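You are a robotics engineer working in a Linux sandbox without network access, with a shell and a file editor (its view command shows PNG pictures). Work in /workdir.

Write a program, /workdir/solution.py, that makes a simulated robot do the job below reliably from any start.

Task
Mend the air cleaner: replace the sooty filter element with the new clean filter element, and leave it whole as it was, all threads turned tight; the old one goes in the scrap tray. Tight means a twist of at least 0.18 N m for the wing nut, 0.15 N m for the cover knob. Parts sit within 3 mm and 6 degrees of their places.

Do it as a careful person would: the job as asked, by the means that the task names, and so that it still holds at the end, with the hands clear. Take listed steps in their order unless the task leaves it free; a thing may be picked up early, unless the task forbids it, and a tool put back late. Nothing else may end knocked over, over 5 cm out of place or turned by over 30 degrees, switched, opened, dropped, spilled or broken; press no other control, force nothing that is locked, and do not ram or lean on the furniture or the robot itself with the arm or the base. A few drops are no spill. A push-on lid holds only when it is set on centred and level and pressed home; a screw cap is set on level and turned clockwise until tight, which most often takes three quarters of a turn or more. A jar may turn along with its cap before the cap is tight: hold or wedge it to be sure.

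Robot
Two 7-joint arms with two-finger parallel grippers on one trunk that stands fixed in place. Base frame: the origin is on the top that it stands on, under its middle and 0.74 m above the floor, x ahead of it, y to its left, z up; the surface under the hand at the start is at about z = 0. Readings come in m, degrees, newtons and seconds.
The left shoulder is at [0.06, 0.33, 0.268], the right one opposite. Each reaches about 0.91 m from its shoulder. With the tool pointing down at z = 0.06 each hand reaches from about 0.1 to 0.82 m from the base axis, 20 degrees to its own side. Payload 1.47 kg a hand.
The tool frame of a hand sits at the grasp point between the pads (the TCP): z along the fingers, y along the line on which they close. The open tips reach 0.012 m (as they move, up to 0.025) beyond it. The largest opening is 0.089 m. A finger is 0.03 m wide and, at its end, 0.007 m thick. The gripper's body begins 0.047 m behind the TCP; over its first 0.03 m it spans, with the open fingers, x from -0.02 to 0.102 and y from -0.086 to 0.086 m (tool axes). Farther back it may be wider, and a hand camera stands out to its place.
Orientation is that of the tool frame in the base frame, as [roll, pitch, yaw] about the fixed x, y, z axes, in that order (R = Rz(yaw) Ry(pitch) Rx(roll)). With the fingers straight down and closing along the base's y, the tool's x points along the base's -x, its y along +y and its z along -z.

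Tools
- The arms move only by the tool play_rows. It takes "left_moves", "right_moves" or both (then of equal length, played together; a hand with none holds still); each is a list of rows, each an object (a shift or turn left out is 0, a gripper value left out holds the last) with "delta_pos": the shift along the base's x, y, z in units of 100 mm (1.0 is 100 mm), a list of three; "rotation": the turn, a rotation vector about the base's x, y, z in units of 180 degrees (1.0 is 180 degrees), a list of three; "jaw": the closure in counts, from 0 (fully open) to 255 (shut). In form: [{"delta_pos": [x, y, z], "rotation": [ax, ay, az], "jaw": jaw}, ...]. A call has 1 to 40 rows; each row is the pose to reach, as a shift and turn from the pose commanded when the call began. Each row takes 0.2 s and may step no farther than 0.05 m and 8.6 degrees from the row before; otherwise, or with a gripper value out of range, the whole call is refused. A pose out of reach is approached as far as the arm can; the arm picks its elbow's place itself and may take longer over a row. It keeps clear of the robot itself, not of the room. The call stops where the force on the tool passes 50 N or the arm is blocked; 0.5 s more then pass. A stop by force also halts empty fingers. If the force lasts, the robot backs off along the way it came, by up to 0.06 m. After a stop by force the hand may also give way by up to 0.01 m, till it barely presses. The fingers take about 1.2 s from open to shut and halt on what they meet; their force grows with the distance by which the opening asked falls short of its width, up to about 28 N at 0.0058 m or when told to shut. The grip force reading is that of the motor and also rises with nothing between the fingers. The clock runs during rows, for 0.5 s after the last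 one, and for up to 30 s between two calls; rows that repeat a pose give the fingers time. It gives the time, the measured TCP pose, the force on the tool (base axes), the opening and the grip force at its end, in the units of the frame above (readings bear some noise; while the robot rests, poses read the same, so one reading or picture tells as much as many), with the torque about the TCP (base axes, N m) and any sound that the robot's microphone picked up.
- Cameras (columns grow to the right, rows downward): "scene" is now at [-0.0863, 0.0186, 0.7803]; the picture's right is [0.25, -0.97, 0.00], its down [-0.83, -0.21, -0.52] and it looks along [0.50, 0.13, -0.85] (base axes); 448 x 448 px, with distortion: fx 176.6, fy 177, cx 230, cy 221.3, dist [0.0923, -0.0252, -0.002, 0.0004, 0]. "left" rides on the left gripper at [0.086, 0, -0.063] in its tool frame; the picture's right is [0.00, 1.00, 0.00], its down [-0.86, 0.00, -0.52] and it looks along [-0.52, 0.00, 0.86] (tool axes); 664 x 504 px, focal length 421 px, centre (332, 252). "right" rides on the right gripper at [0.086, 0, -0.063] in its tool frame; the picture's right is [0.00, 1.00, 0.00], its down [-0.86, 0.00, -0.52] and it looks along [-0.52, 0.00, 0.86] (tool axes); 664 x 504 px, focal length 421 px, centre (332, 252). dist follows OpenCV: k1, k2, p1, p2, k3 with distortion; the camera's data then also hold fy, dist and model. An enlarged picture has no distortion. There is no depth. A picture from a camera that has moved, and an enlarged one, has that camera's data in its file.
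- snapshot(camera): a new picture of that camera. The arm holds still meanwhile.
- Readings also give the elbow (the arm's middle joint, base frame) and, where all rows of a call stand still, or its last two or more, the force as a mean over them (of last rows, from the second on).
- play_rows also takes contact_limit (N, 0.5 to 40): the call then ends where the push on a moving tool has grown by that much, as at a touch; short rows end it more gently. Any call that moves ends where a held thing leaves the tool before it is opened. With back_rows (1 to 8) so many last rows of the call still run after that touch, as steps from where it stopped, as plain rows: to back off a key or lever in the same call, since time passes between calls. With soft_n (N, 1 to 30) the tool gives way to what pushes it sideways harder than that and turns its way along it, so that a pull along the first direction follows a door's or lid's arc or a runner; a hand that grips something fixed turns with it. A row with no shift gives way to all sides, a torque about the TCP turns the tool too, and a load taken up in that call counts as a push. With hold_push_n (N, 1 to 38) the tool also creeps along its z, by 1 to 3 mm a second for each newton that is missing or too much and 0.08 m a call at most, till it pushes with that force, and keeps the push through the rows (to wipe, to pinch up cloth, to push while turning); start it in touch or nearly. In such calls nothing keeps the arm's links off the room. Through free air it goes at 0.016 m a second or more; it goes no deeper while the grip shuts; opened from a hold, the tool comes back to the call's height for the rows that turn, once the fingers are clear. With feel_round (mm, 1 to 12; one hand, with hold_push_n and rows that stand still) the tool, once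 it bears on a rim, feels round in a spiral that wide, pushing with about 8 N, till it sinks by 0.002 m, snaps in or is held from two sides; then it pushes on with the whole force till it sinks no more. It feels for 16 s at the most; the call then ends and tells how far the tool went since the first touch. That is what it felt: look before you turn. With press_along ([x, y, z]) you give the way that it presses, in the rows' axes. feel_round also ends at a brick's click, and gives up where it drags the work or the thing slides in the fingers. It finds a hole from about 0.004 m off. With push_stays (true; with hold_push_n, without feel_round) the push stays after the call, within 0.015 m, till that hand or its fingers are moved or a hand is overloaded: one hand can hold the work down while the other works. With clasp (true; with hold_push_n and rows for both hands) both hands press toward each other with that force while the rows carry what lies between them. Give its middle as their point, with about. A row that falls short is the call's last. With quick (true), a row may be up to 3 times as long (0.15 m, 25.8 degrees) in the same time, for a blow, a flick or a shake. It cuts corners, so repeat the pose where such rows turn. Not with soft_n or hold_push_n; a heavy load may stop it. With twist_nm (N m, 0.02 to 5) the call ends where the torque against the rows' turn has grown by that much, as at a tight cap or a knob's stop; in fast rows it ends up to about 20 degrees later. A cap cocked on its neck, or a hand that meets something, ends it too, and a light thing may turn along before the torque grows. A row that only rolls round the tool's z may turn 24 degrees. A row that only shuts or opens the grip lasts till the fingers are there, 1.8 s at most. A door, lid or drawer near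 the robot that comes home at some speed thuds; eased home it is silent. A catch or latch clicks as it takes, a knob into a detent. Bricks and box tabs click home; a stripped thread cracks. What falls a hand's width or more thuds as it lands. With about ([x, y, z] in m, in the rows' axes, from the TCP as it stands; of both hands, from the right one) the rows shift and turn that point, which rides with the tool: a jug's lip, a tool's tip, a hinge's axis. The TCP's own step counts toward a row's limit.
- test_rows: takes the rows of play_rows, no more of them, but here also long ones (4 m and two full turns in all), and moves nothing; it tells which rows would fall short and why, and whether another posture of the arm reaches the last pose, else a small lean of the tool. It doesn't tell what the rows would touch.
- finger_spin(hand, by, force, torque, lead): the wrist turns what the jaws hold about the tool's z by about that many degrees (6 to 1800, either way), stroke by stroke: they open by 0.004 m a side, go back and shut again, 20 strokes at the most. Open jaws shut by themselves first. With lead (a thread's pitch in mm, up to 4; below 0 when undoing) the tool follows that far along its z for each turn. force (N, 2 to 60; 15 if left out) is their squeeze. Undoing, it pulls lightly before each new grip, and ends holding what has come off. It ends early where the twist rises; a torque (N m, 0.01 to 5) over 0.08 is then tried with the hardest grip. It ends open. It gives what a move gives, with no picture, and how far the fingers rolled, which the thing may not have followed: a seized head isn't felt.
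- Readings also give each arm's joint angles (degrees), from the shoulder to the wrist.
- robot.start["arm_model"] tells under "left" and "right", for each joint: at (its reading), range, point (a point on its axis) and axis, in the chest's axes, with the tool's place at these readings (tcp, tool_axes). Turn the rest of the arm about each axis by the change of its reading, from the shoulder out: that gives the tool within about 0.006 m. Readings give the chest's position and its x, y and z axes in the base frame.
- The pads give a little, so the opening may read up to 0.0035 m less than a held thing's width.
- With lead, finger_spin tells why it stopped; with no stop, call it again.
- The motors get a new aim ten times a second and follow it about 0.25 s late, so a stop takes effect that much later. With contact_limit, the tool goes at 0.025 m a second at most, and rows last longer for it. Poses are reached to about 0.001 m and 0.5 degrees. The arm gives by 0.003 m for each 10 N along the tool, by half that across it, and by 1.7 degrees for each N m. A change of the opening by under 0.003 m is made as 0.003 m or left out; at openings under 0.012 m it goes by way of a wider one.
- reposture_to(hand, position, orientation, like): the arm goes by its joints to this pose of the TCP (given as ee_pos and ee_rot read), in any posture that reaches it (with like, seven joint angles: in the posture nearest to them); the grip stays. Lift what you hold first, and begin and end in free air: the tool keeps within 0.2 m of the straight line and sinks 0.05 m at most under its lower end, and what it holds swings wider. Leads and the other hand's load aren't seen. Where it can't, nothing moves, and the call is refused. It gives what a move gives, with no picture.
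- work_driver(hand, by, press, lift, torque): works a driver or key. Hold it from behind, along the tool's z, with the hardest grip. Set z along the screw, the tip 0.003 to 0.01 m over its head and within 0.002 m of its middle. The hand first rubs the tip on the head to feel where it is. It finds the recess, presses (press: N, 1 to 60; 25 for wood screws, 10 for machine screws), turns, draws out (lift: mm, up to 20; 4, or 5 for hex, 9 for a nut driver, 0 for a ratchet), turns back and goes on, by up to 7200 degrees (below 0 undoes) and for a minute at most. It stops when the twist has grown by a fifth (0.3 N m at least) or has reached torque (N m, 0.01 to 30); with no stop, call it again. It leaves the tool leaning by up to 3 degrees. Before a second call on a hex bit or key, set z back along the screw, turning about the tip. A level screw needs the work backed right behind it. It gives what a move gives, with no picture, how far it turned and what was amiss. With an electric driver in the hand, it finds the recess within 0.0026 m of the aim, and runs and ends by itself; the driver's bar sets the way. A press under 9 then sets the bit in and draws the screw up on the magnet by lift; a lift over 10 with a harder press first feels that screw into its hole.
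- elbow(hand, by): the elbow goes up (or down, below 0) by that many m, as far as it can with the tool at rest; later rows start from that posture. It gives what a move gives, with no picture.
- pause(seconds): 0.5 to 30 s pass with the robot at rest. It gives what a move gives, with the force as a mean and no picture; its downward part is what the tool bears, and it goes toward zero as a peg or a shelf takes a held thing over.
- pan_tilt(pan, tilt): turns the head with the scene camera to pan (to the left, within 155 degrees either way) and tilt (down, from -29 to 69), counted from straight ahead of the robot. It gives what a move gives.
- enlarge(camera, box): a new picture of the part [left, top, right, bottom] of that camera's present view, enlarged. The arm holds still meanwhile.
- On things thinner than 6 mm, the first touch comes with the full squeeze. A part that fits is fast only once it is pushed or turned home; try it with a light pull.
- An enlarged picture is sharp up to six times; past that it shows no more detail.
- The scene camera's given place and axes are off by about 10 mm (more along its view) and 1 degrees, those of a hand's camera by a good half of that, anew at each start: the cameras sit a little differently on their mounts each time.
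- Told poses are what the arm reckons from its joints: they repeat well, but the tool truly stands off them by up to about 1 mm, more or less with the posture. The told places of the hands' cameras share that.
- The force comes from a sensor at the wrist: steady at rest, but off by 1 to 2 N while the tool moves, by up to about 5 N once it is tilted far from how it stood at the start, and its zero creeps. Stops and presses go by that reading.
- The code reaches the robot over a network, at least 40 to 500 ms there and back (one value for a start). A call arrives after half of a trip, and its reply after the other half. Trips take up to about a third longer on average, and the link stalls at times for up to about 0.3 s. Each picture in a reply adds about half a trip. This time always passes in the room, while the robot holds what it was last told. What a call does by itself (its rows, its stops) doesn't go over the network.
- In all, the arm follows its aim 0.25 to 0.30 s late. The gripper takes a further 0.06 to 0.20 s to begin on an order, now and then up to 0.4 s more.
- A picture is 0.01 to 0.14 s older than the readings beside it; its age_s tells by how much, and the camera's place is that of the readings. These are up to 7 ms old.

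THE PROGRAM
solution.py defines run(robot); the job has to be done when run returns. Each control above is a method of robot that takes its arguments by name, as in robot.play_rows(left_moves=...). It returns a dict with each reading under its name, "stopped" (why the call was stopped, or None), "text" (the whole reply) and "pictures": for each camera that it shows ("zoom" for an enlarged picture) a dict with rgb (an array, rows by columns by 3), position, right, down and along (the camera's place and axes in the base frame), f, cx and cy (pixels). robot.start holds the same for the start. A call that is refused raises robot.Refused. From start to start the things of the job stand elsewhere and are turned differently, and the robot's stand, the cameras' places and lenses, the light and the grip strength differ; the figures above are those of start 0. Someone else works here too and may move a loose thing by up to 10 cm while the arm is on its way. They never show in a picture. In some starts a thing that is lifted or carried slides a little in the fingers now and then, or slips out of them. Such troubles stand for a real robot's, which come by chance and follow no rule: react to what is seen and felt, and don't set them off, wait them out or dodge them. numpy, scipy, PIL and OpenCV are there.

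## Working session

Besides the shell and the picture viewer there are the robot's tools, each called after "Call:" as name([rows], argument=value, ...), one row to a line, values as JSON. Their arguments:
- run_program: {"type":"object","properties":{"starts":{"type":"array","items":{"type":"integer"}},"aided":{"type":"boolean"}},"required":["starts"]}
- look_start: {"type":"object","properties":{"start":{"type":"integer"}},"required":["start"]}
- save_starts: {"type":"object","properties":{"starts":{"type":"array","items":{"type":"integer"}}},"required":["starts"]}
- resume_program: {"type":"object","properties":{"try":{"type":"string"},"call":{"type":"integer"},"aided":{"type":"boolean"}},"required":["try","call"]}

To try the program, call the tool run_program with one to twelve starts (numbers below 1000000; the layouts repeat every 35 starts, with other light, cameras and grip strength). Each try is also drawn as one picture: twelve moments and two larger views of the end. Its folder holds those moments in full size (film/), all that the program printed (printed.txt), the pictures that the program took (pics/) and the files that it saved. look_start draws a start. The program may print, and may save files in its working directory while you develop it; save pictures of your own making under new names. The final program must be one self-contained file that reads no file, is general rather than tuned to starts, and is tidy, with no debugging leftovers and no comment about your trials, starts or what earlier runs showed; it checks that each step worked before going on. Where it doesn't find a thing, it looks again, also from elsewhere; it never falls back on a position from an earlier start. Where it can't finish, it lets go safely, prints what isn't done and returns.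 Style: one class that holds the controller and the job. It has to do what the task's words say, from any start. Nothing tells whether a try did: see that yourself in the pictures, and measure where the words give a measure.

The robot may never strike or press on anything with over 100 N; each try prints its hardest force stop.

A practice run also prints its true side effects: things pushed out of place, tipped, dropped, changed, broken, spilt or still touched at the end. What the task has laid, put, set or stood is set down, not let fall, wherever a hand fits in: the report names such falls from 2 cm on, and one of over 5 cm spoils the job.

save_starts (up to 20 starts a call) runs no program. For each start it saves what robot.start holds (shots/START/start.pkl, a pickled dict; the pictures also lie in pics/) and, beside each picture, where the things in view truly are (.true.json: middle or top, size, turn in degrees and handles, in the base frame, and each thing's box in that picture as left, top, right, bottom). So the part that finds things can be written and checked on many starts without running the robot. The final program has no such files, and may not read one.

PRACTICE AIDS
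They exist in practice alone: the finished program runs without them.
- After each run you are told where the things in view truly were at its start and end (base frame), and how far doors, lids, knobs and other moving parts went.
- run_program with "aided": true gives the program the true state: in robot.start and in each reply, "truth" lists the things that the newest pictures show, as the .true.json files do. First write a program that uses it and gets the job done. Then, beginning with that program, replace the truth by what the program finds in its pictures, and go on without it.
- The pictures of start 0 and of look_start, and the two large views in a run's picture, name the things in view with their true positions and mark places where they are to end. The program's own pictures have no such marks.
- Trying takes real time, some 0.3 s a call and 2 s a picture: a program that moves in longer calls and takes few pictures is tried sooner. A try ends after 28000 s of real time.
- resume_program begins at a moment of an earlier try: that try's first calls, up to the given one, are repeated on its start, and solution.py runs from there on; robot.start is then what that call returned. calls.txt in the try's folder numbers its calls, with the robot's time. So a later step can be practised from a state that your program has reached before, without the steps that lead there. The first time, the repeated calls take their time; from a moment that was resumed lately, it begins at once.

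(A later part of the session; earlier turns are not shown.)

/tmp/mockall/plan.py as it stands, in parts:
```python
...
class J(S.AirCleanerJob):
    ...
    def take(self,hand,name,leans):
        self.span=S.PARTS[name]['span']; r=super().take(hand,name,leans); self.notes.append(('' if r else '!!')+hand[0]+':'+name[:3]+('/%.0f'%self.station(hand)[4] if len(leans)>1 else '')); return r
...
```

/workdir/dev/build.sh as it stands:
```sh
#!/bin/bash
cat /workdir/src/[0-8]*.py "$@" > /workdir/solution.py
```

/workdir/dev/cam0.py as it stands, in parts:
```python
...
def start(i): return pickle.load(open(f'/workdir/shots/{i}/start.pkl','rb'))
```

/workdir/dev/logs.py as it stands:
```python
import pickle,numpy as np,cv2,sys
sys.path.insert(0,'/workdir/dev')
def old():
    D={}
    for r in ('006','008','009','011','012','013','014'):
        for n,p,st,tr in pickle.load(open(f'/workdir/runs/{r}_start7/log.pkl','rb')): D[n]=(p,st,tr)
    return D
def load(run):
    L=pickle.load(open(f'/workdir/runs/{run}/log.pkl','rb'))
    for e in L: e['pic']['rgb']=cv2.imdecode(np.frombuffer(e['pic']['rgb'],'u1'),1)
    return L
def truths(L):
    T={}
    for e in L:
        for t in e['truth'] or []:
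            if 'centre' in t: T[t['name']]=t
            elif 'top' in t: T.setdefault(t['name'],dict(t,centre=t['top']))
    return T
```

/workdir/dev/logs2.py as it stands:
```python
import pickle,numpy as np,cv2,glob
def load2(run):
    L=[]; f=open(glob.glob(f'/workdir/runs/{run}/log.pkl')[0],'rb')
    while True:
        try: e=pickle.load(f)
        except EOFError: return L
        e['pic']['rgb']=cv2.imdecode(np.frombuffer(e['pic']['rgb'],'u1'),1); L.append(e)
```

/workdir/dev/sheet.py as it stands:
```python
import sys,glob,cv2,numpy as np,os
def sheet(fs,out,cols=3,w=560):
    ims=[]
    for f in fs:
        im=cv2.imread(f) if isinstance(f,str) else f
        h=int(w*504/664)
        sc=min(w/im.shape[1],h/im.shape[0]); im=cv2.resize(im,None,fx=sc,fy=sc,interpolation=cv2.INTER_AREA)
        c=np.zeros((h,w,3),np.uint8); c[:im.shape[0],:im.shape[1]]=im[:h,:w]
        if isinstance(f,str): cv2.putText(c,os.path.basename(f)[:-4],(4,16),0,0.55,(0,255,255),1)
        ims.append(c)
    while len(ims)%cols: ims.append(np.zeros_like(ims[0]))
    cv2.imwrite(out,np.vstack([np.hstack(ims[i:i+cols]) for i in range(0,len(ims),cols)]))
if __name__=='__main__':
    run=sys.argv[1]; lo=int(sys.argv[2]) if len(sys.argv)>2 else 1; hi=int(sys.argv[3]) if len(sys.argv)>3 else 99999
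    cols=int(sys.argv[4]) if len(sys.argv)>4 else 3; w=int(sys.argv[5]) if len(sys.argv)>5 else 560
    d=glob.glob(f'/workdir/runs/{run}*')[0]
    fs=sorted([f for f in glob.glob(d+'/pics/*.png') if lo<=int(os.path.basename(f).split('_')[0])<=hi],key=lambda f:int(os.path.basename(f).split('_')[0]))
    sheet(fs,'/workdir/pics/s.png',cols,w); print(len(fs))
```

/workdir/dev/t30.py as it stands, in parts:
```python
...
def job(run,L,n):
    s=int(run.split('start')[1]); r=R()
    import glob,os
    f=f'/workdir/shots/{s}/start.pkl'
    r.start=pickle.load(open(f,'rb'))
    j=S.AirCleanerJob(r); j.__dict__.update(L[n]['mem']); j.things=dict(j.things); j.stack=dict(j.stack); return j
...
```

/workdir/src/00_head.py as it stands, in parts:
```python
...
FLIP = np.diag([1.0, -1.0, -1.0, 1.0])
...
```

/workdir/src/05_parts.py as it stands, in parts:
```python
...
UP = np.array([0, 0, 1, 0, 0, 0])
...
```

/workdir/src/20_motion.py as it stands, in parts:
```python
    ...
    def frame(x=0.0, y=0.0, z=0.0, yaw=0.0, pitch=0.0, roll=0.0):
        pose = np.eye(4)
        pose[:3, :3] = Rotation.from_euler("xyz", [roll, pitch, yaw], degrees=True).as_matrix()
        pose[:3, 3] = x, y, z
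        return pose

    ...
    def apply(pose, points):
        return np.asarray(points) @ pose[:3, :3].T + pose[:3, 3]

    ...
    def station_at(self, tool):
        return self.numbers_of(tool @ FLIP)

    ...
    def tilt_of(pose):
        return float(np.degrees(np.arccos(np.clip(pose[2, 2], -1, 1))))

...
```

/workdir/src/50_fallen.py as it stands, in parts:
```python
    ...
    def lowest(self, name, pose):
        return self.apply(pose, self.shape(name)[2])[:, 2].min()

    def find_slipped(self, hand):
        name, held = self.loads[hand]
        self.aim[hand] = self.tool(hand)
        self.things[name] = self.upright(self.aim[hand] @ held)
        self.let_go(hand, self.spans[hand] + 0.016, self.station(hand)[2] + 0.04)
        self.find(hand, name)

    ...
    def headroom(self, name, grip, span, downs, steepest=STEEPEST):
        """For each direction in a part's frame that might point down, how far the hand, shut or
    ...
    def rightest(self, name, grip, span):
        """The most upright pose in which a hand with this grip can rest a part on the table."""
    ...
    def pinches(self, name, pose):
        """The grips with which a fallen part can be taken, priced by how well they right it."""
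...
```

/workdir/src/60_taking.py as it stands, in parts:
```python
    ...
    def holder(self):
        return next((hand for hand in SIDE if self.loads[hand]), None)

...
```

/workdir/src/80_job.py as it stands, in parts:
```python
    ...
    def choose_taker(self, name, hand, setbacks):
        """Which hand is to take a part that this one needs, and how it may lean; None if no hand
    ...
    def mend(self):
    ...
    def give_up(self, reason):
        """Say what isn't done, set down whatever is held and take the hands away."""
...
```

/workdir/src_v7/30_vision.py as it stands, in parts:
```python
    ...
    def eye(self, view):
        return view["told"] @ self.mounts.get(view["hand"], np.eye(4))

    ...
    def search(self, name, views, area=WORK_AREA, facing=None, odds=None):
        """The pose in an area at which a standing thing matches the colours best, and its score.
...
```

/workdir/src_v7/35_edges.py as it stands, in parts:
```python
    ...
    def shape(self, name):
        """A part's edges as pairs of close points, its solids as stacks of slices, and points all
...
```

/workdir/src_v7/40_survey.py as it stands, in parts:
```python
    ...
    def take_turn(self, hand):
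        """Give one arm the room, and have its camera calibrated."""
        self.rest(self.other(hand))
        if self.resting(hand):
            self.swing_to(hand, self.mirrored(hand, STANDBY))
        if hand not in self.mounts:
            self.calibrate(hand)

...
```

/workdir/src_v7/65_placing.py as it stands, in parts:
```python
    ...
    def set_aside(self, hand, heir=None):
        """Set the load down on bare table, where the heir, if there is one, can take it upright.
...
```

```bash
cd /workdir; cat > /tmp/t54.py <<'E'
import sys; sys.path[:0]=['/workdir','/workdir/dev']
from t30 import *
run='038_start152'; L=load2(run); j=job(run,L,41)
for name,rolls in (('knob',(180,90,49)),('plate',(180,163)),('nut',(180,96)),('cover',(180,90)),('new element',(180,99)),('sleeve',(180,90))):
  for roll in rolls:
    pose=j.frame(0.4,-0.1,0,0,0,roll); pose=j.frame(z=-j.lowest(name,pose))@pose
    G=j.pinches(name,pose); print(name,roll,len(G))
    for g in G[:12:3]:
        r=j.rightest(name,g.pose,g.span)
        print('    ',j.station_at(pose@g.pose).round(3),'span %.4f price %.1f after %.0f'%(g.span,g.price,j.tilt_of(r)),j.station_at(r@g.pose).round(3))
E
python3 /tmp/t54.py; grep -n "LINE UP\|TAKE\|SET DOWN\|MADE OUT\|GAVE" runs/034_start22/out.txt | tail -22 | cut -c1-200;  grep -n "LINE UP\|TAKE\|SET DOWN\|MADE OUT\|GAVE" runs/034_start26/out.txt | tail -8 | cut -c1-200
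```

```text
knob 180 48
     [  0.391  -0.1     0.029 180.     30.      0.   ] span 0.0319 price 19.0 after 90 [ -0.016   0.      0.025   0.    -60.     -0.   ]
     [  0.4    -0.109   0.029 -90.     30.     -0.   ] span 0.0319 price 19.0 after 90 [  0.      0.016   0.025 -90.    -60.     -0.   ]
     [  0.396  -0.092   0.029 120.     30.      0.   ] span 0.0320 price 19.0 after 90 [ -0.008  -0.013   0.025  60.    -60.     -0.   ]
     [   0.396   -0.108    0.029 -120.      30.       0.   ] span 0.0320 price 19.0 after 90 [ -0.008   0.013   0.025 -60.    -60.     -0.   ]
knob 90 48
     [  0.4    -0.124   0.026  90.    -60.      0.   ] span 0.0319 price 2.2 after 0 [ 0.     0.01   0.024 90.    30.     0.   ]
     [  0.413  -0.124   0.038  63.435 -37.761  39.232] span 0.0320 price 5.5 after 12 [ 0.011  0.019  0.031 60.    33.     0.   ]
     [  0.387  -0.118   0.039 -73.898  25.659  33.69 ] span 0.0320 price 5.7 after 12 [ -0.012   0.02    0.024 -60.    -48.     -0.   ]
     [  0.4    -0.116   0.032  90.    -30.      0.   ] span 0.0319 price 5.8 after 24 [ 0.     0.011  0.024 90.    36.     0.   ]
knob 49 37
     [  0.392  -0.109   0.034 -69.295  -0.1    22.17 ] span 0.0320 price 1.3 after 0 [ -0.008   0.015   0.024 -60.    -45.     -0.   ]
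     [  0.4    -0.115   0.029  90.    -34.      0.   ] span 0.0319 price 1.4 after 0 [ 0.     0.007  0.026 90.    15.     0.   ]
     [  0.392  -0.111   0.036 -63.524  13.769  22.862] span 0.0320 price 1.8 after 0 [ -0.008   0.014   0.028 -60.    -30.     -0.   ]
     [   0.41    -0.106    0.036 -104.929  -13.967  -22.883] span 0.0320 price 1.8 after 0 [   0.01     0.018    0.024 -120.     -60.       0.   ]
plate 180 14
     [  0.386  -0.1     0.025   0.    -60.     -0.   ] span 0.0520 price 17.0 after 72 [ -0.019  -0.      0.057 180.     48.      0.   ]
     [  0.414  -0.1     0.026 180.    -45.      0.   ] span 0.0520 price 18.7 after 84 [ 0.018 -0.     0.062 -0.    51.    -0.   ]
     [  0.39   -0.1     0.027   0.    -30.     -0.   ] span 0.0520 price 20.4 after 96 [ -0.017   0.004   0.057 113.049  43.918 -43.655]
     [  0.395  -0.1     0.027 180.     15.      0.   ] span 0.0520 price 22.1 after 108 [ -0.015   0.      0.057   0.    -57.     -0.   ]
plate 163 14
     [  0.387  -0.095   0.033  26.858 -55.913 -31.444] span 0.0520 price 17.7 after 72 [ -0.024   0.      0.054 180.     48.      0.   ]
     [  0.411  -0.094   0.034 163.703 -42.548  23.382] span 0.0520 price 19.4 after 84 [ 0.024 -0.     0.059 -0.    51.    -0.   ]
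     [  0.391  -0.094   0.034   9.581 -28.565 -19.444] span 0.0520 price 21.1 after 96 [  -0.021   -0.007    0.056 -113.049   43.918   43.655]
     [   0.398   -0.095    0.034 -175.521   14.33    17.563] span 0.0520 price 22.9 after 108 [ -0.021   0.      0.056   0.    -57.     -0.   ]
nut 180 48
     [  0.391  -0.1     0.03  180.     30.      0.   ] span 0.0165 price 19.4 after 90 [ -0.02    0.      0.029   0.    -60.     -0.   ]
     [  0.416  -0.1     0.026 180.    -60.      0.   ] span 0.0165 price 19.5 after 84 [ 0.018  0.     0.034 -0.    36.    -0.   ]
     [ 0.404 -0.098  0.037 30.    30.    -0.   ] span 0.0173 price 20.3 after 90 [  0.024  -0.014   0.023 150.    -60.      0.   ]
     [  0.392  -0.105   0.033  30.    -60.     -0.   ] span 0.0173 price 20.4 after 84 [ -0.021   0.012   0.024 150.     36.      0.   ]
nut 96 26
     [  0.4    -0.115   0.028 -90.     21.      0.   ] span 0.0401 price 4.7 after 18 [  0.      0.02    0.022 -90.    -57.      0.   ]
     [  0.4    -0.122   0.028  90.    -36.      0.   ] span 0.0401 price 6.6 after 24 [ 0.     0.016  0.03  90.    36.     0.   ]
     [ 0.4   -0.112  0.027 90.    -6.     0.   ] span 0.0401 price 11.2 after 54 [ 0.     0.012  0.028 90.    36.     0.   ]
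     [ 0.403 -0.11   0.036  3.454 29.819  6.92 ] span 0.0135 price 12.6 after 48 [  0.001   0.021   0.032 -25.165  11.089 -42.989]
cover 180 16
     [  0.371  -0.1     0.062   0.    -60.     -0.   ] span 0.0714 price 15.6 after 60 [ -0.029   0.      0.091 180.     60.      0.   ]
     [   0.376   -0.1      0.069 -180.      45.       0.   ] span 0.0714 price 18.7 after 78 [ -0.029   0.      0.086   0.    -57.     -0.   ]
     [  0.385  -0.1     0.07  180.     30.      0.   ] span 0.0714 price 20.2 after 90 [ -0.026   0.      0.075   0.    -60.     -0.   ]
     [  0.415  -0.1     0.07  180.    -30.      0.   ] span 0.0714 price 20.2 after 90 [  0.026  -0.003   0.074 -39.146  56.774 -28.187]
cover 90 16
     [  0.393  -0.196   0.048 -73.898  25.659  33.69 ] span 0.0539 price 5.7 after 0 [ -0.007   0.012   0.096 -60.    -60.      0.   ]
     [  0.407  -0.196   0.048  73.898 -25.659  33.69 ] span 0.0539 price 5.7 after 0 [ 0.007  0.012  0.096 60.    60.     0.   ]
     [   0.41    -0.195    0.053 -116.565   37.761  -39.232] span 0.0533 price 5.8 after 0 [   0.01     0.017    0.095 -120.     -45.       0.   ]
     [  0.397  -0.19    0.041  97.631 -12.953 -30.867] span 0.0539 price 8.9 after 18 [  0.007  -0.004   0.104 127.88   57.288   8.511]
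new element 180 30
     [  0.386  -0.1     0.036   0.    -60.     -0.   ] span 0.0524 price 15.6 after 66 [ -0.017  -0.      0.063 180.     54.      0.   ]
     [  0.411  -0.1     0.038 180.    -45.      0.   ] span 0.0524 price 18.5 after 84 [ 0.015 -0.     0.062 -0.    51.    -0.   ]
     [  0.39   -0.1     0.041   0.    -30.     -0.   ] span 0.0524 price 21.6 after 102 [ -0.016   0.003   0.056 116.125  39.025 -39.016]
     [  0.395  -0.1     0.043 180.     15.      0.   ] span 0.0524 price 22.3 after 108 [ -0.017   0.      0.059   0.    -57.     -0.   ]
new element 99 14
     [ 0.4   -0.127  0.041  0.     0.     9.   ] span 0.0486 price 7.5 after 36 [  0.001   0.015   0.048   2.769   8.75  -54.939]
     [  0.395  -0.127   0.04  177.6    14.811  -9.312] span 0.0486 price 7.8 after 36 [  -0.003    0.015    0.051 -162.231   -8.75    54.939]
     [  0.391  -0.126   0.038  -5.161 -29.594  10.364] span 0.0486 price 8.2 after 36 [ -0.007   0.013   0.055  32.769   8.75  -54.939]
     [   0.409   -0.126    0.038 -174.839  -29.594  -10.364] span 0.0486 price 8.2 after 36 [  0.007   0.013   0.055 147.231   8.75   54.939]
sleeve 180 14
     [  0.384  -0.1     0.029   0.    -60.     -0.   ] span 0.0560 price 15.2 after 66 [ -0.015  -0.      0.066 180.     54.      0.   ]
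     [  0.413  -0.1     0.033 180.    -45.      0.   ] span 0.0560 price 18.3 after 84 [ 0.014 -0.     0.065 -0.    51.    -0.   ]
     [  0.391  -0.1     0.036   0.    -30.     -0.   ] span 0.0560 price 20.2 after 96 [ -0.015   0.003   0.06  113.049  43.918 -43.655]
     [  0.395  -0.1     0.038 180.     15.      0.   ] span 0.0560 price 22.1 after 108 [ -0.015  -0.      0.066   0.    -57.     -0.   ]
sleeve 90 14
     [ 0.4   -0.121  0.05   0.     0.    -0.   ] span 0.0410 price 7.6 after 36 [  0.001   0.018   0.048   2.769   8.75  -54.939]
     [   0.395   -0.121    0.047 -180.      15.       0.   ] span 0.0410 price 7.9 after 36 [  -0.003    0.016    0.051 -162.231   -8.75    54.939]
     [  0.39   -0.121   0.045   0.    -30.     -0.   ] span 0.0410 price 8.4 after 36 [ -0.007   0.015   0.054  32.769   8.75  -54.939]
     [  0.41   -0.121   0.045 180.    -30.      0.   ] span 0.0410 price 8.4 after 36 [  0.007   0.015   0.054 147.231   8.75   54.939]
572:[451 911 1325] LINE UP right plate (array([ 0.48 , -0.378,  0.03 , 93.429,  0.   ,  0.   ]), 'span 0.0240 price 4.0 after 0')
578:[456 920 1340] TAKE right plate True
602:[474 954 1398] LINE UP right nut (array([ 0.549, -0.099,  0.028, 42.216,  0.   , -0.   ]), 'span 0.0160 price 0.0 after 0')
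608:[479 963 1409] TAKE right nut True
670:[534 1100 1586] LINE UP right cover (array([   0.5  ,   -0.24 ,    0.092, -132.568,    0.   ,   -0.   ]), 'span 0.0530 price 0.0 after 0')
676:[539 1111 1594] TAKE right cover True
700:[557 1145 1639] LINE UP right knob (array([ 0.433, -0.116,  0.028, 59.852,  0.   , -0.   ]), 'span 0.0305 price 0.0 after 0')
706:[562 1155 1649] TAKE right knob True
719:[571 1174 1685] SET DOWN knob tilt 0 [  0.409  -0.066   0.036 105.149  -2.829  -0.008]
727:[578 1186 1700] SET DOWN -> True
737:[585 1193 1708] LINE UP right knob (array([  0.409,  -0.066,   0.028, 104.885,   0.   ,   0.   ]), 'span 0.0305 price 0.0 after 0')
766:[604 1222 1743] MADE OUT knob [ 0.4252 -0.068   0.01  ] yaw -15 tilt 0 merit 0.74 TRUE [0.425, -0.069, 0.009] yaw -75.0 tilt 180
784:[617 1239 1759] LINE UP right knob (array([  0.43 ,  -0.07 ,   0.027, -14.649,   0.   ,  -0.   ]), 'span 0.0305 price 0.0 after 0')
790:[622 1248 1767] TAKE right knob True
817:[639 1272 1801] MADE OUT knob [0.3996 0.1806 0.177 ] yaw 90 tilt 0 merit 0.00 TRUE [0.341, 0.031, 0.012] yaw -90.0 tilt 50
837:[651 1295 1834] MADE OUT knob [0.341  0.0306 0.014 ] yaw -5 tilt 52 merit 0.77 TRUE [0.341, 0.031, 0.012] yaw -90.0 tilt 50
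859:[663 1322 1878] MADE OUT knob [0.3437 0.0269 0.0173] yaw 174 tilt 130 merit 0.51 TRUE [0.341, 0.031, 0.012] yaw -90.0 tilt 50
914:[700 1416 1992] MADE OUT knob [0.3448 0.0288 0.0172] yaw -130 tilt 133 merit 0.30 TRUE [0.341, 0.031, 0.012] yaw -83.0 tilt 47
953:[732 1495 2075] MADE OUT knob [0.655 0.619 0.01 ] yaw 6 tilt 0 merit 0.00 TRUE [0.341, 0.031, 0.012] yaw -83.0 tilt 47
988:[762 1562 2149] MADE OUT knob [0.709 0.448 0.01 ] yaw 18 tilt 0 merit 0.00 TRUE [0.341, 0.031, 0.012] yaw -83.0 tilt 47
1018:[785 1631 2220] MADE OUT knob [0.655 0.568 0.01 ] yaw 24 tilt 0 merit 0.00 TRUE [0.341, 0.031, 0.012] yaw -83.0 tilt 47
1019:GAVE UP the knob is not to be found
662:[543 963 1482] TAKE left plate False
668:[547 966 1488] LINE UP left plate (array([ 0.394,  0.228,  0.041, 99.562,  0.   ,  0.   ]), 'span 0.0240 price 0.0 after 0')
676:[556 978 1500] TAKE left plate False
689:[567 1002 1530] LINE UP right plate (array([ 0.395,  0.227,  0.041, 99.487,  0.   ,  0.   ]), 'span 0.0240 price 0.0 after 0')
697:[576 1016 1543] TAKE right plate False
703:[580 1020 1549] LINE UP right plate (array([ 0.395,  0.228,  0.041, 99.441,  0.   ,  0.   ]), 'span 0.0240 price 0.0 after 0')
711:[589 1033 1560] TAKE right plate False
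712:GAVE UP the plate could not be taken
```

```bash
cd /workdir; cat > dev/d_flip.py <<'E'

import os
class Flipper(Dev):
    """Practice only: turns parts upside down, to exercise the righting."""
    invert=False; pricing=False
    class Over(Exception): pass
    def fallen(self,pose): return self.invert or super().fallen(pose)
    def rightest(self,name,grip,span):
        if not self.invert: return super().rightest(name,grip,span)
        tilts, headings = np.radians(np.mgrid[0:181:6, 0:360:15]).reshape(2, -1)
        axes = np.stack([np.cos(headings), np.sin(headings), 0 * headings], axis=1)
        turns = Rotation.from_rotvec(axes * tilts[:, None]).as_matrix()
        room = self.headroom(name, grip, span, -turns[:, 2])
        pose = np.eye(4)
        pose[:3, :3] = turns[np.argmin(-tilts - room + 1e3 * np.maximum(0, -0.003 - room))]
        if self.pricing: return pose@FLIP
        cloud = self.apply(pose, self.shape(name)[2])
        return self.frame(*-cloud[:, :2].mean(axis=0), -cloud[:, 2].min()) @ pose
    def pinches(self,name,pose):
        self.pricing=True
        try: return super().pinches(name,pose)
        finally: self.pricing=False
    def flip(self,name,hand):
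        self.invert=True; self.say('FLIPPING',name); sb=Counter()
        for _ in range(4):
            if self.tilt_of(self.things[name])>155: break
            way=self.choose_taker(name,hand,sb)
            if not way: break
            self.take_turn(way[0])
            try:
                if self.take(way[0],name,way[1]):
                    for _ in range(3):
                        if self.set_aside(way[0]): break
                else: sb[way]+=1
            except self.Slipped: self.find_slipped(self.holder())
            if self.holder(): break
        self.invert=False
        self.say('FLIPPED',name,name in self.things and self.tilt_of(self.things[name]))
        super().transfer(name,hand)
        self.say('RIGHTED',name)
    def transfer(self,name,hand,deliver=None):
        super().transfer(name,hand,deliver)
        for each in (name,'new element'):
            if each in self.flips:
                self.flips.remove(each); self.flip(each,hand)
        if not self.flips: raise self.Over
def run(robot):
    sys.stdout=open('out.txt','w',buffering=1)
    j=Flipper(robot); m=re.search(r'start(\d+)',os.getcwd()); print(os.getcwd())
    PLAN={0:('knob','plate'),1:('knob','nut'),4:('plate','cover'),6:('knob','new element'),7:('plate','nut'),9:('plate','knob'),10:('sleeve','plate'),14:('knob','cover'),15:('knob','plate'),19:('knob','new element'),22:('plate','cover'),23:('nut','plate')}
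    j.flips=set(PLAN[int(m[1])] if m else list(PLAN.values())[int(robot.start['pictures']['left']['rgb'].sum())%12])
    try: j.mend(); print('DONE')
    except j.Over: print('DONE')
    except RuntimeError as e: print('GAVE UP',e); j.give_up(e)
    except Exception:
        import traceback; traceback.print_exc(file=sys.stdout)
E
sleep 560; cat /tmp/mockall/[ab].txt | cut -c1-250
```

```text
0 cpu 27 t 409 rep 10 halved 4 carried 7.6 exposed 0.00 cal r [(-180, 0.32), (30, 0.4), (150, 0.24)] cal r [(30, 0.24), (-150, 0.24)] r:kno r:cov r:nut r:pla r:sle r:old r:new r:sle r:pla r:nut r:cov r:kno
2 cpu 35 t 426 rep 10 halved 4 carried 7.6 exposed 0.00 cal r [(-180, 0.32), (30, 0.4), (150, 0.24)] cal r [(30, 0.24), (-150, 0.24)] r:kno r:cov r:nut r:pla r:sle r:old (gap 9) r:new r:sle r:pla r:nut r:cov r:kno
4 cpu 48 t 486 rep 20 halved 9 carried 8.2 exposed 0.00 cal r [(180, 0.4), (60, 0.4), (-30, 0.24)] cal r [(45, 0.24), (-135, 0.24)] r:kno r:cov r:nut r:pla r:sle cal l [(-30, 0.4), (-150, 0.32), (90, 0.24)] cal l [(-90, 0.24), (90, 0.24)] l:new r:old
6 cpu 67 t 448 rep 23 halved 9 carried 10.0 exposed 0.00 cal l [(0, 0.32), (-150, 0.4), (150, 0.32)] (gap 7) cal l [(150, 0.24), (-30, 0.24)] l:kno l:cov (gap 12) l:nut l:pla l:sle l:old l:new l:sle (gap 12) l:pla l:nut l:cov l:kno
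8 cpu 70 t 459 rep 22 halved 9 carried 10.2 exposed 0.00 cal l [(0, 0.32), (-150, 0.4), (150, 0.32)] (gap 7) cal l [(150, 0.24), (-30, 0.24)] (gap 5) l:kno l:cov l:nut l:pla l:sle l:old l:new l:sle l:pla l:nut l:cov l:kno
10 cpu 46 t 451 rep 14 halved 6 carried 9.3 exposed 0.00 cal r [(0, 0.32), (-150, 0.32), (90, 0.24)] cal r [(15, 0.24), (-165, 0.24)] r:kno r:cov r:nut (gap 10) r:pla r:sle r:old r:new r:sle r:pla (gap 11) r:nut r:cov r:kno
12 cpu 45 t 473 rep 17 halved 7 carried 9.8 exposed 0.00 cal r [(150, 0.32), (-60, 0.4), (30, 0.24)] cal r [(15, 0.24), (-165, 0.24)] r:kno r:cov r:nut r:pla r:sle r:new/-40 r:old r:new r:sle r:pla r:nut r:cov r:kno
14 cpu 67 t 459 rep 9 halved 2 carried 11.5 exposed 0.00 cal r [(-60, 0.32), (180, 0.32), (60, 0.32)] cal r [(60, 0.24), (-120, 0.24)] r:kno r:cov r:nut r:pla r:sle r:old r:new r:sle r:pla r:nut r:cov (gap 11) r:kno
16 cpu 42 t 438 rep 12 halved 4 carried 8.5 exposed 0.00 cal l [(-30, 0.32), (-150, 0.4), (90, 0.24)] cal l [(-60, 0.24), (120, 0.24)] l:kno l:cov l:nut l:pla l:sle l:new/40 l:old l:new l:sle l:pla l:nut l:cov l:kno
18 cpu 67 t 468 rep 18 halved 5 carried 10.1 exposed 0.00 cal r [(180, 0.32), (0, 0.4), (90, 0.24)] cal r [(60, 0.24), (-120, 0.24)] r:kno r:cov r:nut r:pla r:sle r:new/20 (gap 9) r:old r:new r:sle r:pla r:nut r:cov r:kno
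20 cpu 73 t 458 rep 20 halved 7 carried 10.7 exposed 0.00 cal l [(0, 0.32), (-150, 0.4), (-90, 0.24)] (gap 8) cal l [(-120, 0.24), (60, 0.24)] l:kno l:cov (gap 9) l:nut l:pla (gap 5) l:sle l:old l:new l:sle (gap 11) (gap 7) l:pla (gap 12) l:nut l:cov
22 cpu 27 t 403 rep 8 halved 3 carried 9.1 exposed 0.00 cal r [(150, 0.32), (30, 0.32), (-90, 0.24)] cal r [(-75, 0.24), (105, 0.24)] r:kno r:cov r:nut r:pla r:sle r:old r:new r:sle r:pla r:nut r:cov r:kno
24 cpu 27 t 391 rep 9 halved 4 carried 7.3 exposed 0.00 cal r [(-180, 0.32), (30, 0.4), (-90, 0.24)] cal r [(-75, 0.24), (105, 0.24)] r:kno r:cov r:nut r:pla r:sle r:old r:new r:sle r:pla r:nut r:cov r:kno
1 cpu 42 t 447 rep 10 halved 4 carried 9.3 exposed 0.00 cal l [(0, 0.32), (-150, 0.4), (-90, 0.24)] cal l [(-150, 0.24), (30, 0.24)] l:kno l:cov l:nut l:pla l:sle l:new/-20 l:old l:new l:sle l:pla l:nut l:cov l:kno
3 cpu 46 t 414 rep 11 halved 4 carried 7.9 exposed 0.00 cal r [(180, 0.32), (30, 0.4), (-90, 0.24)] cal r [(-75, 0.24), (105, 0.24)] r:kno r:cov r:nut r:pla r:sle r:old r:new r:sle r:pla r:nut r:cov r:kno
5 cpu 41 t 448 rep 14 halved 6 carried 10.0 exposed 0.00 cal l [(-60, 0.32), (180, 0.4), (-30, 0.24)] cal l [(-105, 0.24), (75, 0.24)] l:kno l:cov l:nut l:pla l:sle (gap 8) l:new/-20 l:old l:new l:sle l:pla (gap 10) l:nut l:cov l:kno
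7 cpu 21 t 402 rep 3 halved 1 carried 6.8 exposed 0.00 cal r [(-30, 0.32), (180, 0.32), (90, 0.24)] cal r [(30, 0.24), (-150, 0.24)] r:kno r:cov r:nut r:pla r:sle r:old r:new r:sle r:pla r:nut r:cov r:kno
9 cpu 61 t 448 rep 25 halved 10 carried 9.9 exposed 0.00 cal l [(-30, 0.32), (-150, 0.4), (90, 0.32)] cal l [(105, 0.24), (-75, 0.24)] l:kno l:cov l:nut l:pla l:sle l:old l:new l:sle l:pla l:nut l:cov l:kno
11 cpu 38 t 444 rep 11 halved 5 carried 8.9 exposed 0.00 cal l [(0, 0.32), (180, 0.32), (-90, 0.24)] cal l [(-165, 0.24), (15, 0.24)] l:kno l:cov l:nut l:pla l:sle l:new/40 l:old l:new l:sle l:pla l:nut l:cov l:kno
13 cpu 53 t 437 rep 22 halved 10 carried 10.8 exposed 0.00 cal l [(-30, 0.32), (-150, 0.4), (90, 0.32)] cal l [(165, 0.24), (-15, 0.24)] l:kno l:cov l:nut l:pla l:sle l:old l:new l:sle l:pla l:nut l:cov l:kno
15 cpu 66 t 489 rep 18 halved 7 carried 10.7 exposed 0.08 cal r [(180, 0.32), (0, 0.4), (90, 0.24)] cal r [(60, 0.24), (-120, 0.24)] r:kno r:cov r:nut r:pla (gap 7) r:sle r:new/40 r:old r:new r:sle r:pla r:nut r:cov r:kno
17 cpu 73 t 458 rep 25 halved 10 carried 9.5 exposed 0.00 cal l [(0, 0.32), (-150, 0.4), (150, 0.32)] (gap 7) cal l [(150, 0.24), (-30, 0.24)] l:kno l:cov l:nut l:pla l:sle l:old l:new l:sle (gap 11) l:pla l:nut l:cov l:kno
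19 cpu 23 t 407 rep 7 halved 3 carried 7.5 exposed 0.00 cal r [(-60, 0.4), (60, 0.32), (180, 0.24)] cal r [(0, 0.24), (180, 0.24)] r:kno r:cov r:nut r:pla r:sle r:old r:new r:sle r:pla r:nut r:cov r:kno
21 cpu 54 t 447 rep 18 halved 8 carried 9.2 exposed 0.00 cal r [(180, 0.32), (0, 0.4), (90, 0.24)] cal r [(60, 0.24), (-120, 0.24)] r:kno r:cov r:nut r:pla r:sle r:old r:new (gap 8) r:sle (gap 11) r:pla r:nut r:cov r:kno
23 cpu 64 t 456 rep 17 halved 6 carried 9.8 exposed 0.00 cal r [(180, 0.4), (60, 0.4), (-30, 0.24)] cal r [(45, 0.24), (-135, 0.24)] (gap 5) r:kno r:cov r:nut r:pla (gap 11) r:sle r:new/20 r:old r:new r:sle (gap 4) r:pla r:nut r:cov r:kno
```

```bash
cd /workdir; while pgrep -f plan.py >/dev/null; do sleep 5; done; tail -qn5 /tmp/mockall/[ab].txt | cut -c1-30,150-330; grep -c "r:kno$\|l:kno$" /tmp/mockall/[ab].txt; dev/build.sh dev/d_log.py dev/d_flip.py; python3 -c "import solution"
```

```text
26 cpu 37 t 439 rep 4 halved 2ut l:pla l:sle l:new/40 l:old l:new l:sle l:pla l:nut l:cov l:kno
28 cpu 28 t 394 rep 9 halved 4ut r:pla r:sle r:old r:new r:sle r:pla r:nut r:cov r:kno
30 cpu 57 t 445 rep 18 halved nut l:pla l:sle l:old l:new l:sle l:pla l:nut l:cov l:kno
32 cpu 65 t 506 rep 19 halved t r:pla r:sle r:new/20 (gap 10) r:old r:new (gap 8) r:sle r:pla r:nut r:cov r:kno
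34 cpu 35 t 443 rep 13 halved ut l:pla l:sle (gap 6) l:new/-60 l:old l:new l:sle l:pla l:nut l:cov l:kno
25 cpu 83 t 575 rep 33 halved ut r:pla (gap 6) r:sle cal l [(-30, 0.32), (-150, 0.4), (90, 0.32)] (gap 4) cal l [(60, 0.24), (-120, 0.24)] (gap 5) l:new r:old r:new (gap 9) r:sle (gap 2) r:pla r:nut r:cov r:kno
27 cpu 21 t 405 rep 7 halved 3ut r:pla r:sle r:old r:new r:sle r:pla r:nut r:cov r:kno
29 cpu 62 t 447 rep 19 halved :cov l:nut l:pla l:sle l:old l:new (gap 12) l:sle l:pla l:nut l:cov l:kno
31 cpu 28 t 411 rep 11 halved ut r:pla r:sle r:old r:new r:sle r:pla r:nut r:cov r:kno
33 cpu 19 t 376 rep 4 halved 0t r:pla r:sle r:old r:new r:sle r:pla r:nut r:cov r:kno
/tmp/mockall/a.txt:18
/tmp/mockall/b.txt:17
```

Call:
run_program(starts=[0,1,4,6,7,9,10,14,15,19,22,23], aided=true)

```text
start 0: the program ran to its end; ended at 1239 s after 542 calls; force stops 0; side effects: none; picture: runs/039_start0/film.png
truly, at the start (base frame, m): clean filter element middle [0.006, 0.193, 0.024], turned 116.0 degrees; filter cover middle [0.15, -0.03, 0.123], turned -90.0 degrees; cover knob middle [0.15, -0.03, 0.176], turned -90.0 degrees; scrap tray top [0.175, 0.197, 0.004], turned -99.0 degrees; air cleaner leaflet middle [0.434, -0.025, 0.133], turned -94.0 degrees; scrap tray middle [0.175, 0.197, 0.013], turned -99.0 degrees
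truly, at the end (base frame, m): clean filter element middle [0.006, 0.193, 0.024], turned 116.0 degrees; foam sleeve middle [0.15, -0.03, 0.103], turned -90.0 degrees; filter plate middle [0.353, -0.446, 0.007], turned 52.0 degrees; filter cover middle [0.48, -0.35, 0.045], turned -180.0 degrees; cover knob middle [0.262, -0.162, 0.009], turned -22.0 degrees; sooty filter element middle [0.15, -0.03, 0.102], turned -90.0 degrees; scrap tray top [0.175, 0.197, 0.004], turned -99.0 degrees; air cleaner leaflet middle [0.434, -0.025, 0.133], turned -94.0 degrees; wooden decoy leaflet middle [0.741, -0.035, 0.133], turned 90.0 degrees

start 1: the program ran to its end; ended at 1645 s after 686 calls; force stops 0; side effects: none; picture: runs/039_start1/film.png
truly, at the start (base frame, m): clean filter element middle [-0.007, 0.479, 0.024], turned 141.0 degrees; filter cover middle [0.15, 0.17, 0.123], turned -90.0 degrees; cover knob middle [0.15, 0.17, 0.176], turned -90.0 degrees; scrap tray top [0.287, 0.541, 0.004], turned -105.0 degrees; scrap tray middle [0.287, 0.541, 0.013], turned -105.0 degrees
truly, at the end (base frame, m): clean filter element middle [-0.007, 0.479, 0.024], turned 141.0 degrees; foam sleeve middle [0.15, 0.17, 0.103], turned -90.0 degrees; filter plate middle [0.15, 0.17, 0.133], turned -90.0 degrees; filter cover middle [0.14, -0.111, 0.045], turned -135.0 degrees; wing nut middle [0.286, -0.186, 0.01], turned -133.0 degrees; cover knob middle [0.211, 0.008, 0.009], turned 15.0 degrees; sooty filter element middle [0.15, 0.17, 0.102], turned -90.0 degrees; scrap tray top [0.287, 0.541, 0.004], turned -105.0 degrees; air cleaner leaflet middle [0.369, 0.151, 0.133], turned -71.0 degrees

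start 4: the program ran to its end; ended at 1469 s after 615 calls; force stops 0; side effects: none; picture: runs/039_start4/film.png
truly, at the start (base frame, m): clean filter element middle [0.205, -0.303, 0.024], turned -138.0 degrees; filter cover middle [0.1, -0.12, 0.123], turned 90.0 degrees; cover knob middle [0.1, -0.12, 0.176], turned 90.0 degrees; scrap tray top [0.079, -0.514, 0.004], turned 77.0 degrees
truly, at the end (base frame, m): clean filter element middle [0.205, -0.303, 0.024], turned -138.0 degrees; foam sleeve middle [0.1, -0.12, 0.103], turned 90.0 degrees; filter plate middle [-0.103, 0.222, 0.007], turned -56.0 degrees; filter cover middle [0.201, 0.211, 0.045], turned 90.0 degrees; wing nut middle [0.231, 0.001, 0.01], turned 179.0 degrees; cover knob middle [0.16, 0.081, 0.009], turned 179.0 degrees; sooty filter element middle [0.1, -0.12, 0.102], turned 90.0 degrees; scrap tray top [0.079, -0.514, 0.004], turned 77.0 degrees; air cleaner leaflet middle [-0.162, -0.148, 0.133], turned 88.0 degrees

start 6: the program ran to its end; ended at 1293 s after 576 calls; force stops 0; side effects: none; picture: runs/039_start6/film.png
truly, at the start (base frame, m): clean filter element middle [0.232, 0.016, 0.024], turned 167.0 degrees; filter cover middle [0.1, 0.18, 0.123], turned 90.0 degrees; cover knob middle [0.1, 0.18, 0.176], turned 90.0 degrees; scrap tray top [0.206, -0.211, 0.004], turned 70.0 degrees
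truly, at the end (base frame, m): clean filter element middle [0.269, 0.113, 0.024], turned 46.0 degrees; filter cover middle [0.1, 0.18, 0.123], turned 90.0 degrees; cover knob middle [0.063, -0.136, 0.009], turned -106.0 degrees; scrap tray top [0.206, -0.211, 0.004], turned 70.0 degrees; scrap tray middle [0.206, -0.211, 0.013], turned 70.0 degrees

start 7: the program ran to its end; ended at 1322 s after 679 calls; force stops 0; side effects: none; picture: runs/039_start7/film.png
truly, at the start (base frame, m): clean filter element middle [0.512, -0.208, 0.024], turned -105.0 degrees; filter cover middle [0.4, -0.12, 0.123], turned 90.0 degrees; cover knob middle [0.4, -0.12, 0.176], turned 90.0 degrees; scrap tray top [0.45, -0.435, 0.004], turned 114.0 degrees; air cleaner leaflet middle [0.202, -0.032, 0.133], turned 78.0 degrees; scrap tray middle [0.45, -0.435, 0.013], turned 114.0 degrees
truly, at the end (base frame, m): clean filter element middle [0.512, -0.208, 0.024], turned -105.0 degrees; foam sleeve middle [0.4, -0.12, 0.103], turned 90.0 degrees; filter plate middle [0.306, -0.555, 0.007], turned -136.0 degrees; filter cover middle [0.56, -0.04, 0.045], turned 90.0 degrees; wing nut middle [0.311, -0.467, 0.01], turned 92.0 degrees; cover knob middle [0.47, 0.039, 0.009], turned -119.0 degrees; sooty filter element middle [0.4, -0.12, 0.102], turned 90.0 degrees; scrap tray top [0.45, -0.435, 0.004], turned 114.0 degrees; scrap tray middle [0.45, -0.435, 0.013], turned 114.0 degrees

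start 9: the program ran to its end; ended at 1932 s after 890 calls; force stops 0; side effects: none; picture: runs/039_start9/film.png
truly, at the start (base frame, m): clean filter element middle [0.145, -0.162, 0.024], turned 173.0 degrees; filter cover middle [0.05, 0.13, 0.123], turned 90.0 degrees; cover knob middle [0.05, 0.13, 0.176], turned 90.0 degrees; scrap tray top [0.177, -0.016, 0.004], turned -40.0 degrees
truly, at the end (base frame, m): clean filter element middle [0.145, -0.162, 0.024], turned 173.0 degrees; foam sleeve middle [0.05, 0.13, 0.103], turned 90.0 degrees; filter plate middle [0.142, 0.605, 0.007], turned 87.0 degrees; filter cover middle [-0.049, -0.16, 0.045], turned 90.0 degrees; wing nut middle [-0.22, 0.49, 0.01], turned -1.0 degrees; cover knob middle [0.235, 0.122, 0.009], turned -103.0 degrees; sooty filter element middle [0.05, 0.13, 0.102], turned 90.0 degrees; scrap tray top [0.177, -0.016, 0.004], turned -40.0 degrees

start 10: the program ran to its end; ended at 1358 s after 652 calls; force stops 0; side effects: none; picture: runs/039_start10/film.png
truly, at the start (base frame, m): clean filter element middle [0.024, 0.162, 0.024], turned 83.0 degrees; filter cover middle [0.15, -0.13, 0.123], turned -90.0 degrees; cover knob middle [0.15, -0.13, 0.176], turned -90.0 degrees; scrap tray top [0.163, 0.128, 0.004], turned -85.0 degrees; air cleaner leaflet middle [0.39, -0.223, 0.133], turned -74.0 degrees; scrap tray middle [0.163, 0.128, 0.013], turned -85.0 degrees
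truly, at the end (base frame, m): clean filter element middle [0.024, 0.162, 0.024], turned 83.0 degrees; foam sleeve middle [0.347, -0.646, 0.021], turned 90.0 degrees; filter plate middle [0.364, 0.105, 0.007], turned -177.0 degrees; filter cover middle [0.261, -0.521, 0.045], turned 180.0 degrees; wing nut middle [0.4, -0.53, 0.01], turned -46.0 degrees; cover knob middle [0.299, 0.18, 0.009], turned 106.0 degrees; sooty filter element middle [0.15, -0.13, 0.102], turned -90.0 degrees; scrap tray top [0.163, 0.128, 0.004], turned -85.0 degrees; air cleaner leaflet middle [0.39, -0.223, 0.133], turned -74.0 degrees

start 14: the program ran to its end; ended at 1164 s after 485 calls; force stops 0; side effects: none; picture: runs/039_start14/film.png
truly, at the start (base frame, m): clean filter element middle [0.229, 0.226, 0.024], turned 134.0 degrees; filter cover middle [0.085, 0.085, 0.123], turned -135.0 degrees; cover knob middle [0.085, 0.085, 0.176], turned -135.0 degrees; scrap tray top [0.42, 0.299, 0.004], turned -159.0 degrees; air cleaner leaflet middle [0.238, -0.101, 0.133], turned -125.0 degrees
truly, at the end (base frame, m): clean filter element middle [0.229, 0.226, 0.024], turned 134.0 degrees; foam sleeve middle [0.085, 0.085, 0.103], turned -135.0 degrees; filter plate middle [0.085, 0.085, 0.133], turned -135.0 degrees; filter cover middle [-0.074, 0.258, 0.036], turned 145.0 degrees; wing nut middle [0.085, 0.085, 0.149], turned -135.0 degrees; cover knob middle [-0.094, -0.103, 0.009], turned 16.0 degrees; sooty filter element middle [0.085, 0.085, 0.102], turned -135.0 degrees; scrap tray top [0.42, 0.299, 0.004], turned -159.0 degrees

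start 15: the program ran to its end; ended at 808 s after 382 calls; force stops 0; side effects: cleaner cover on the floor; picture: runs/039_start15/film.png
truly, at the start (base frame, m): clean filter element middle [0.182, -0.471, 0.024], turned 60.0 degrees; filter cover middle [0.05, -0.17, 0.123], turned 90.0 degrees; cover knob middle [0.05, -0.17, 0.176], turned 90.0 degrees; scrap tray top [0.025, -0.571, 0.004], turned 102.0 degrees
truly, at the end (base frame, m): clean filter element middle [0.182, -0.471, 0.024], turned 60.0 degrees; foam sleeve middle [0.05, -0.17, 0.103], turned 90.0 degrees; filter plate middle [0.05, -0.17, 0.133], turned 90.0 degrees; wing nut middle [0.05, -0.17, 0.149], turned 90.0 degrees; cover knob middle [0.184, -0.081, 0.009], turned 104.0 degrees; scrap tray top [0.025, -0.571, 0.004], turned 102.0 degrees

start 19: the program ran to its end; ended at 1085 s after 491 calls; force stops 0; side effects: none; picture: runs/039_start19/film.png
truly, at the start (base frame, m): clean filter element middle [0.526, -0.399, 0.024], turned 47.0 degrees; filter cover middle [0.4, -0.12, 0.123], turned 90.0 degrees; cover knob middle [0.4, -0.12, 0.176], turned 90.0 degrees; scrap tray top [0.363, -0.376, 0.004], turned 56.0 degrees; air cleaner leaflet middle [0.195, 0.004, 0.133], turned 83.0 degrees; scrap tray middle [0.363, -0.376, 0.013], turned 56.0 degrees
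truly, at the end (base frame, m): clean filter element middle [0.447, 0.121, 0.024], turned 47.0 degrees; filter cover middle [0.4, -0.12, 0.123], turned 90.0 degrees; cover knob middle [0.535, -0.127, 0.009], turned 52.0 degrees; scrap tray top [0.363, -0.376, 0.004], turned 56.0 degrees; air cleaner leaflet middle [0.195, 0.004, 0.133], turned 83.0 degrees

start 22: the program ran to its end; ended at 989 s after 453 calls; force stops 0; side effects: cleaner plate on the floor; picture: runs/039_start22/film.png
truly, at the start (base frame, m): clean filter element middle [0.483, 0.021, 0.024], turned 57.0 degrees; filter cover middle [0.4, 0.18, 0.123], turned 90.0 degrees; cover knob middle [0.4, 0.18, 0.176], turned 90.0 degrees; scrap tray top [0.3, -0.217, 0.004], turned 88.0 degrees; air cleaner leaflet middle [0.228, 0.148, 0.133], turned 93.0 degrees
truly, at the end (base frame, m): clean filter element middle [0.483, 0.021, 0.024], turned 57.0 degrees; foam sleeve middle [0.4, 0.18, 0.103], turned 90.0 degrees; filter plate middle [0.482, -0.381, -0.733], turned 26.0 degrees; filter cover middle [0.5, -0.24, 0.045], turned -88.0 degrees; wing nut middle [0.551, -0.101, 0.01], turned 134.0 degrees; cover knob middle [0.43, -0.12, 0.009], turned -180.0 degrees; sooty filter element middle [0.4, 0.18, 0.102], turned 90.0 degrees; scrap tray top [0.3, -0.217, 0.004], turned 88.0 degrees

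start 23: the program ran to its end; ended at 1621 s after 619 calls; force stops 0; side effects: cleaner nut on the floor; picture: runs/039_start23/film.png
truly, at the start (base frame, m): clean filter element middle [0.2, -0.305, 0.024], turned -126.0 degrees; filter cover middle [0.1, -0.17, 0.123], turned 90.0 degrees; cover knob middle [0.1, -0.17, 0.176], turned 90.0 degrees; scrap tray top [0.203, -0.574, 0.004], turned 96.0 degrees
truly, at the end (base frame, m): clean filter element middle [0.2, -0.305, 0.024], turned -126.0 degrees; foam sleeve middle [0.1, -0.17, 0.103], turned 90.0 degrees; filter plate middle [0.1, -0.17, 0.133], turned 90.0 degrees; filter cover middle [0.139, 0.112, 0.045], turned 45.0 degrees; wing nut middle [0.623, 0.161, -0.733], turned 176.0 degrees; cover knob middle [0.19, -0.018, 0.009], turned 164.0 degrees; sooty filter element middle [0.1, -0.17, 0.102], turned 90.0 degrees; scrap tray top [0.203, -0.574, 0.004], turned 96.0 degrees
```

```bash
cd /workdir; cat > dev/flips.py <<'E'
import sys,re,glob
for f in sorted(glob.glob('/workdir/runs/%s_start*/out.txt'%sys.argv[1]),key=lambda f:int(f.split('start')[1].split('/')[0])):
    o=[]
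    for l in open(f):
        n=l[1:].split()[0] if l.startswith('[') else ''
        if m:=re.search(r'FLIPPING (.*)',l): o.append('\n   FLIP %s:'%m[1])
        elif m:=re.search(r'FLIPPED .* (\S+)$',l): o.append('|| (%s)'%n)
        elif 'RIGHTED' in l: o.append('RIGHTED\n  ')
        elif m:=re.search(r'TAKE (\w)\w+ ([a-z ]+) False',l): o.append('takeX@%s'%n)
        elif m:=re.search(r'LINE UP (\w)\w+ [a-z ]+ None',l): o.append('noline@%s'%n)
        elif m:=re.search(r'SET DOWN ([a-z ]+) tilt (\d+)',l): o.append('%s>%s'%(m[1][:3],m[2]))
        elif 'SET DOWN -> False' in l: o.append('X@%s'%n)
        elif m:=re.search(r'MADE OUT .* tilt (\d+) merit ([\d.]+) (?:TRUE .* tilt (\d+)|None)',l): o.append('[%s/%s%s]'%(m[1],m[3],'' if float(m[2])>0.55 else ' m'+m[2]))
        elif 'SLIPPED' in l: o.append('SLIP@%s'%n)
        elif 'DRAG' in l: o.append('DRAG@%s'%n)
        elif 'leant' in l: o.append('leant@%s'%n)
        elif l.startswith(('DONE','GAVE','Trace')): o.append(l.strip())
    print(f.split('_')[1][:-8],' '.join(o))
E
python3 dev/flips.py 039
```

```text
start0 kno>0 
   FLIP knob: kno>72 [0/0] kno>90 [91/90] kno>174 [180/180] || (236) kno>108 [93/90 m0.48] kno>54 [50/50] kno>12 [0/0] RIGHTED
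   cov>0 nut>0 pla>0 
   FLIP plate: pla>90 [180/180] || (504) [180/180] cov>0 DONE
start1 kno>0 
   FLIP knob: kno>90 [90/90] kno>138 [180/180] || (200) kno>90 [91/90] kno>42 [44/43] kno>12 [0/0] RIGHTED
   cov>0 nut>0 
   FLIP nut: nut>84 [123/123] nut>156 [97/96] nut>138 [96/96] nut>132 [97/96] || (551) nut>60 [95/96 m0.50] nut>54 [99/96] nut>54 [98/96] nut>48 [0/0] RIGHTED
   DONE
start4 kno>0 cov>0 
   FLIP cover: cov>114 [91/91] cov>108 [91/91] cov>108 [91/91] cov>126 [91/91] || (326) SLIP@340 [91/91] cov>0 RIGHTED
   nut>0 pla>0 
   FLIP plate: SLIP@501 [0/0] pla>60 [0/0] takeX@569 [0/0] SLIP@601 [0/0] || (615) RIGHTED
   DONE
start6 kno>0 
   FLIP knob: kno>90 leant@173 leant@174 leant@175 leant@176 X@176 leant@178 leant@179 kno>90 [91/90] kno>156 [180/180] || (238) SLIP@251 [180/180] [180/180] [180/180] takeX@313 [180/180] kno>108 [91/90] kno>18 [0/0] RIGHTED
   
   FLIP new element: new>108 [99/99] new>144 [99/99] new>144 [99/99] new>144 [99/99] || (544) new>36 [0/0] RIGHTED
   DONE
start7 kno>0 cov>0 nut>0 
   FLIP nut: nut>90 [0/0] nut>54 [0/0] nut>72 [0/0] nut>90 [0/0] || (402) RIGHTED
   pla>0 
   FLIP plate: pla>60 [0/0] pla>72 [0/0] pla>90 [180/180] || (553) pla>90 [179/180] pla>108 [180/180] pla>84 [0/0] RIGHTED
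   DONE
start9 kno>0 
   FLIP knob: kno>90 [91/90] kno>144 [180/180] || (226) kno>90 [90/90] kno>18 [0/0] RIGHTED
   cov>0 nut>0 pla>0 
   FLIP plate: pla>78 [0/0] pla>90 [180/180] || (513) pla>90 [179/180] pla>90 [180/180] pla>90 [180/180] pla>90 [180/180] pla>96 [180/180] pla>108 X@771 pla>108 [180/180] pla>90 [179/180] pla>90 [0/0] RIGHTED
   DONE
start10 kno>0 cov>0 nut>0 pla>0 
   FLIP plate: pla>90 [180/180] || (289) SLIP@304 [180/180] pla>90 [180/180] pla>96 [180/180] pla>84 [0/0] RIGHTED
   sle>0 
   FLIP sleeve: sle>90 [90/90] sle>180 X@512 sle>180 [180/180] || (537) sle>84 [90/90] [90/90] sle>30 [90/90] sle>36 [0/0] RIGHTED
   DONE
start14 kno>0 
   FLIP knob: kno>90 [91/90] kno>150 [180/180 m0.48] || (196) kno>90 [90/90] kno>54 [51/50 m0.52] kno>12 [0/0] RIGHTED
   cov>0 
   FLIP cover: SLIP@352 [90/91] noline@406 takeX@406 noline@413 takeX@413 noline@420 takeX@420 || (420) noline@427 takeX@427 noline@434 takeX@434 noline@441 takeX@441 noline@448 takeX@448 noline@455 takeX@455 noline@462 takeX@462 noline@469 takeX@469 noline@476 takeX@476 noline@483 takeX@483 GAVE UP the cover could not be taken
start15 kno>0 
   FLIP knob: kno>90 [91/90] kno>150 [180/180] || (227) kno>96 [91/90] kno>12 [0/0] RIGHTED
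   cov>0 SLIP@315 GAVE UP the cover is not to be found
start19 kno>0 
   FLIP knob: kno>90 [91/90] kno>162 [180/180 m0.55] || (205) kno>120 [179/180] kno>96 [91/90] kno>30 [0/0] RIGHTED
   
   FLIP new element: new>90 [100/99] new>144 [98/99] new>138 [99/99] new>144 [99/99] || (450) new>36 [0/0] RIGHTED
   DONE
start22 kno>0 cov>0 
   FLIP cover: cov>102 leant@165 leant@166 leant@167 leant@168 [134/134] cov>180 [179/180] || (213) cov>78 [91/91] cov>0 RIGHTED
   nut>0 pla>0 
   FLIP plate: pla>90 GAVE UP the plate is not to be found
start23 [0/0 m0.55] kno>0 cov>0 nut>0 
   FLIP nut: [0/0 m0.46] nut>90 [0/0] nut>78 [119/123 m0.47] nut>162 [97/96 m0.46] nut>138 [95/96 m0.45] || (432) SLIP@449 [80/96 m0.20] [180/None m0.29] [125/96 m0.15] [95/96 m0.18] [0/None m0.10] [0/96 m0.07] [97/96 m0.16] [95/96 m0.19] [128/96 m0.15] GAVE UP the nut is not to be found
```

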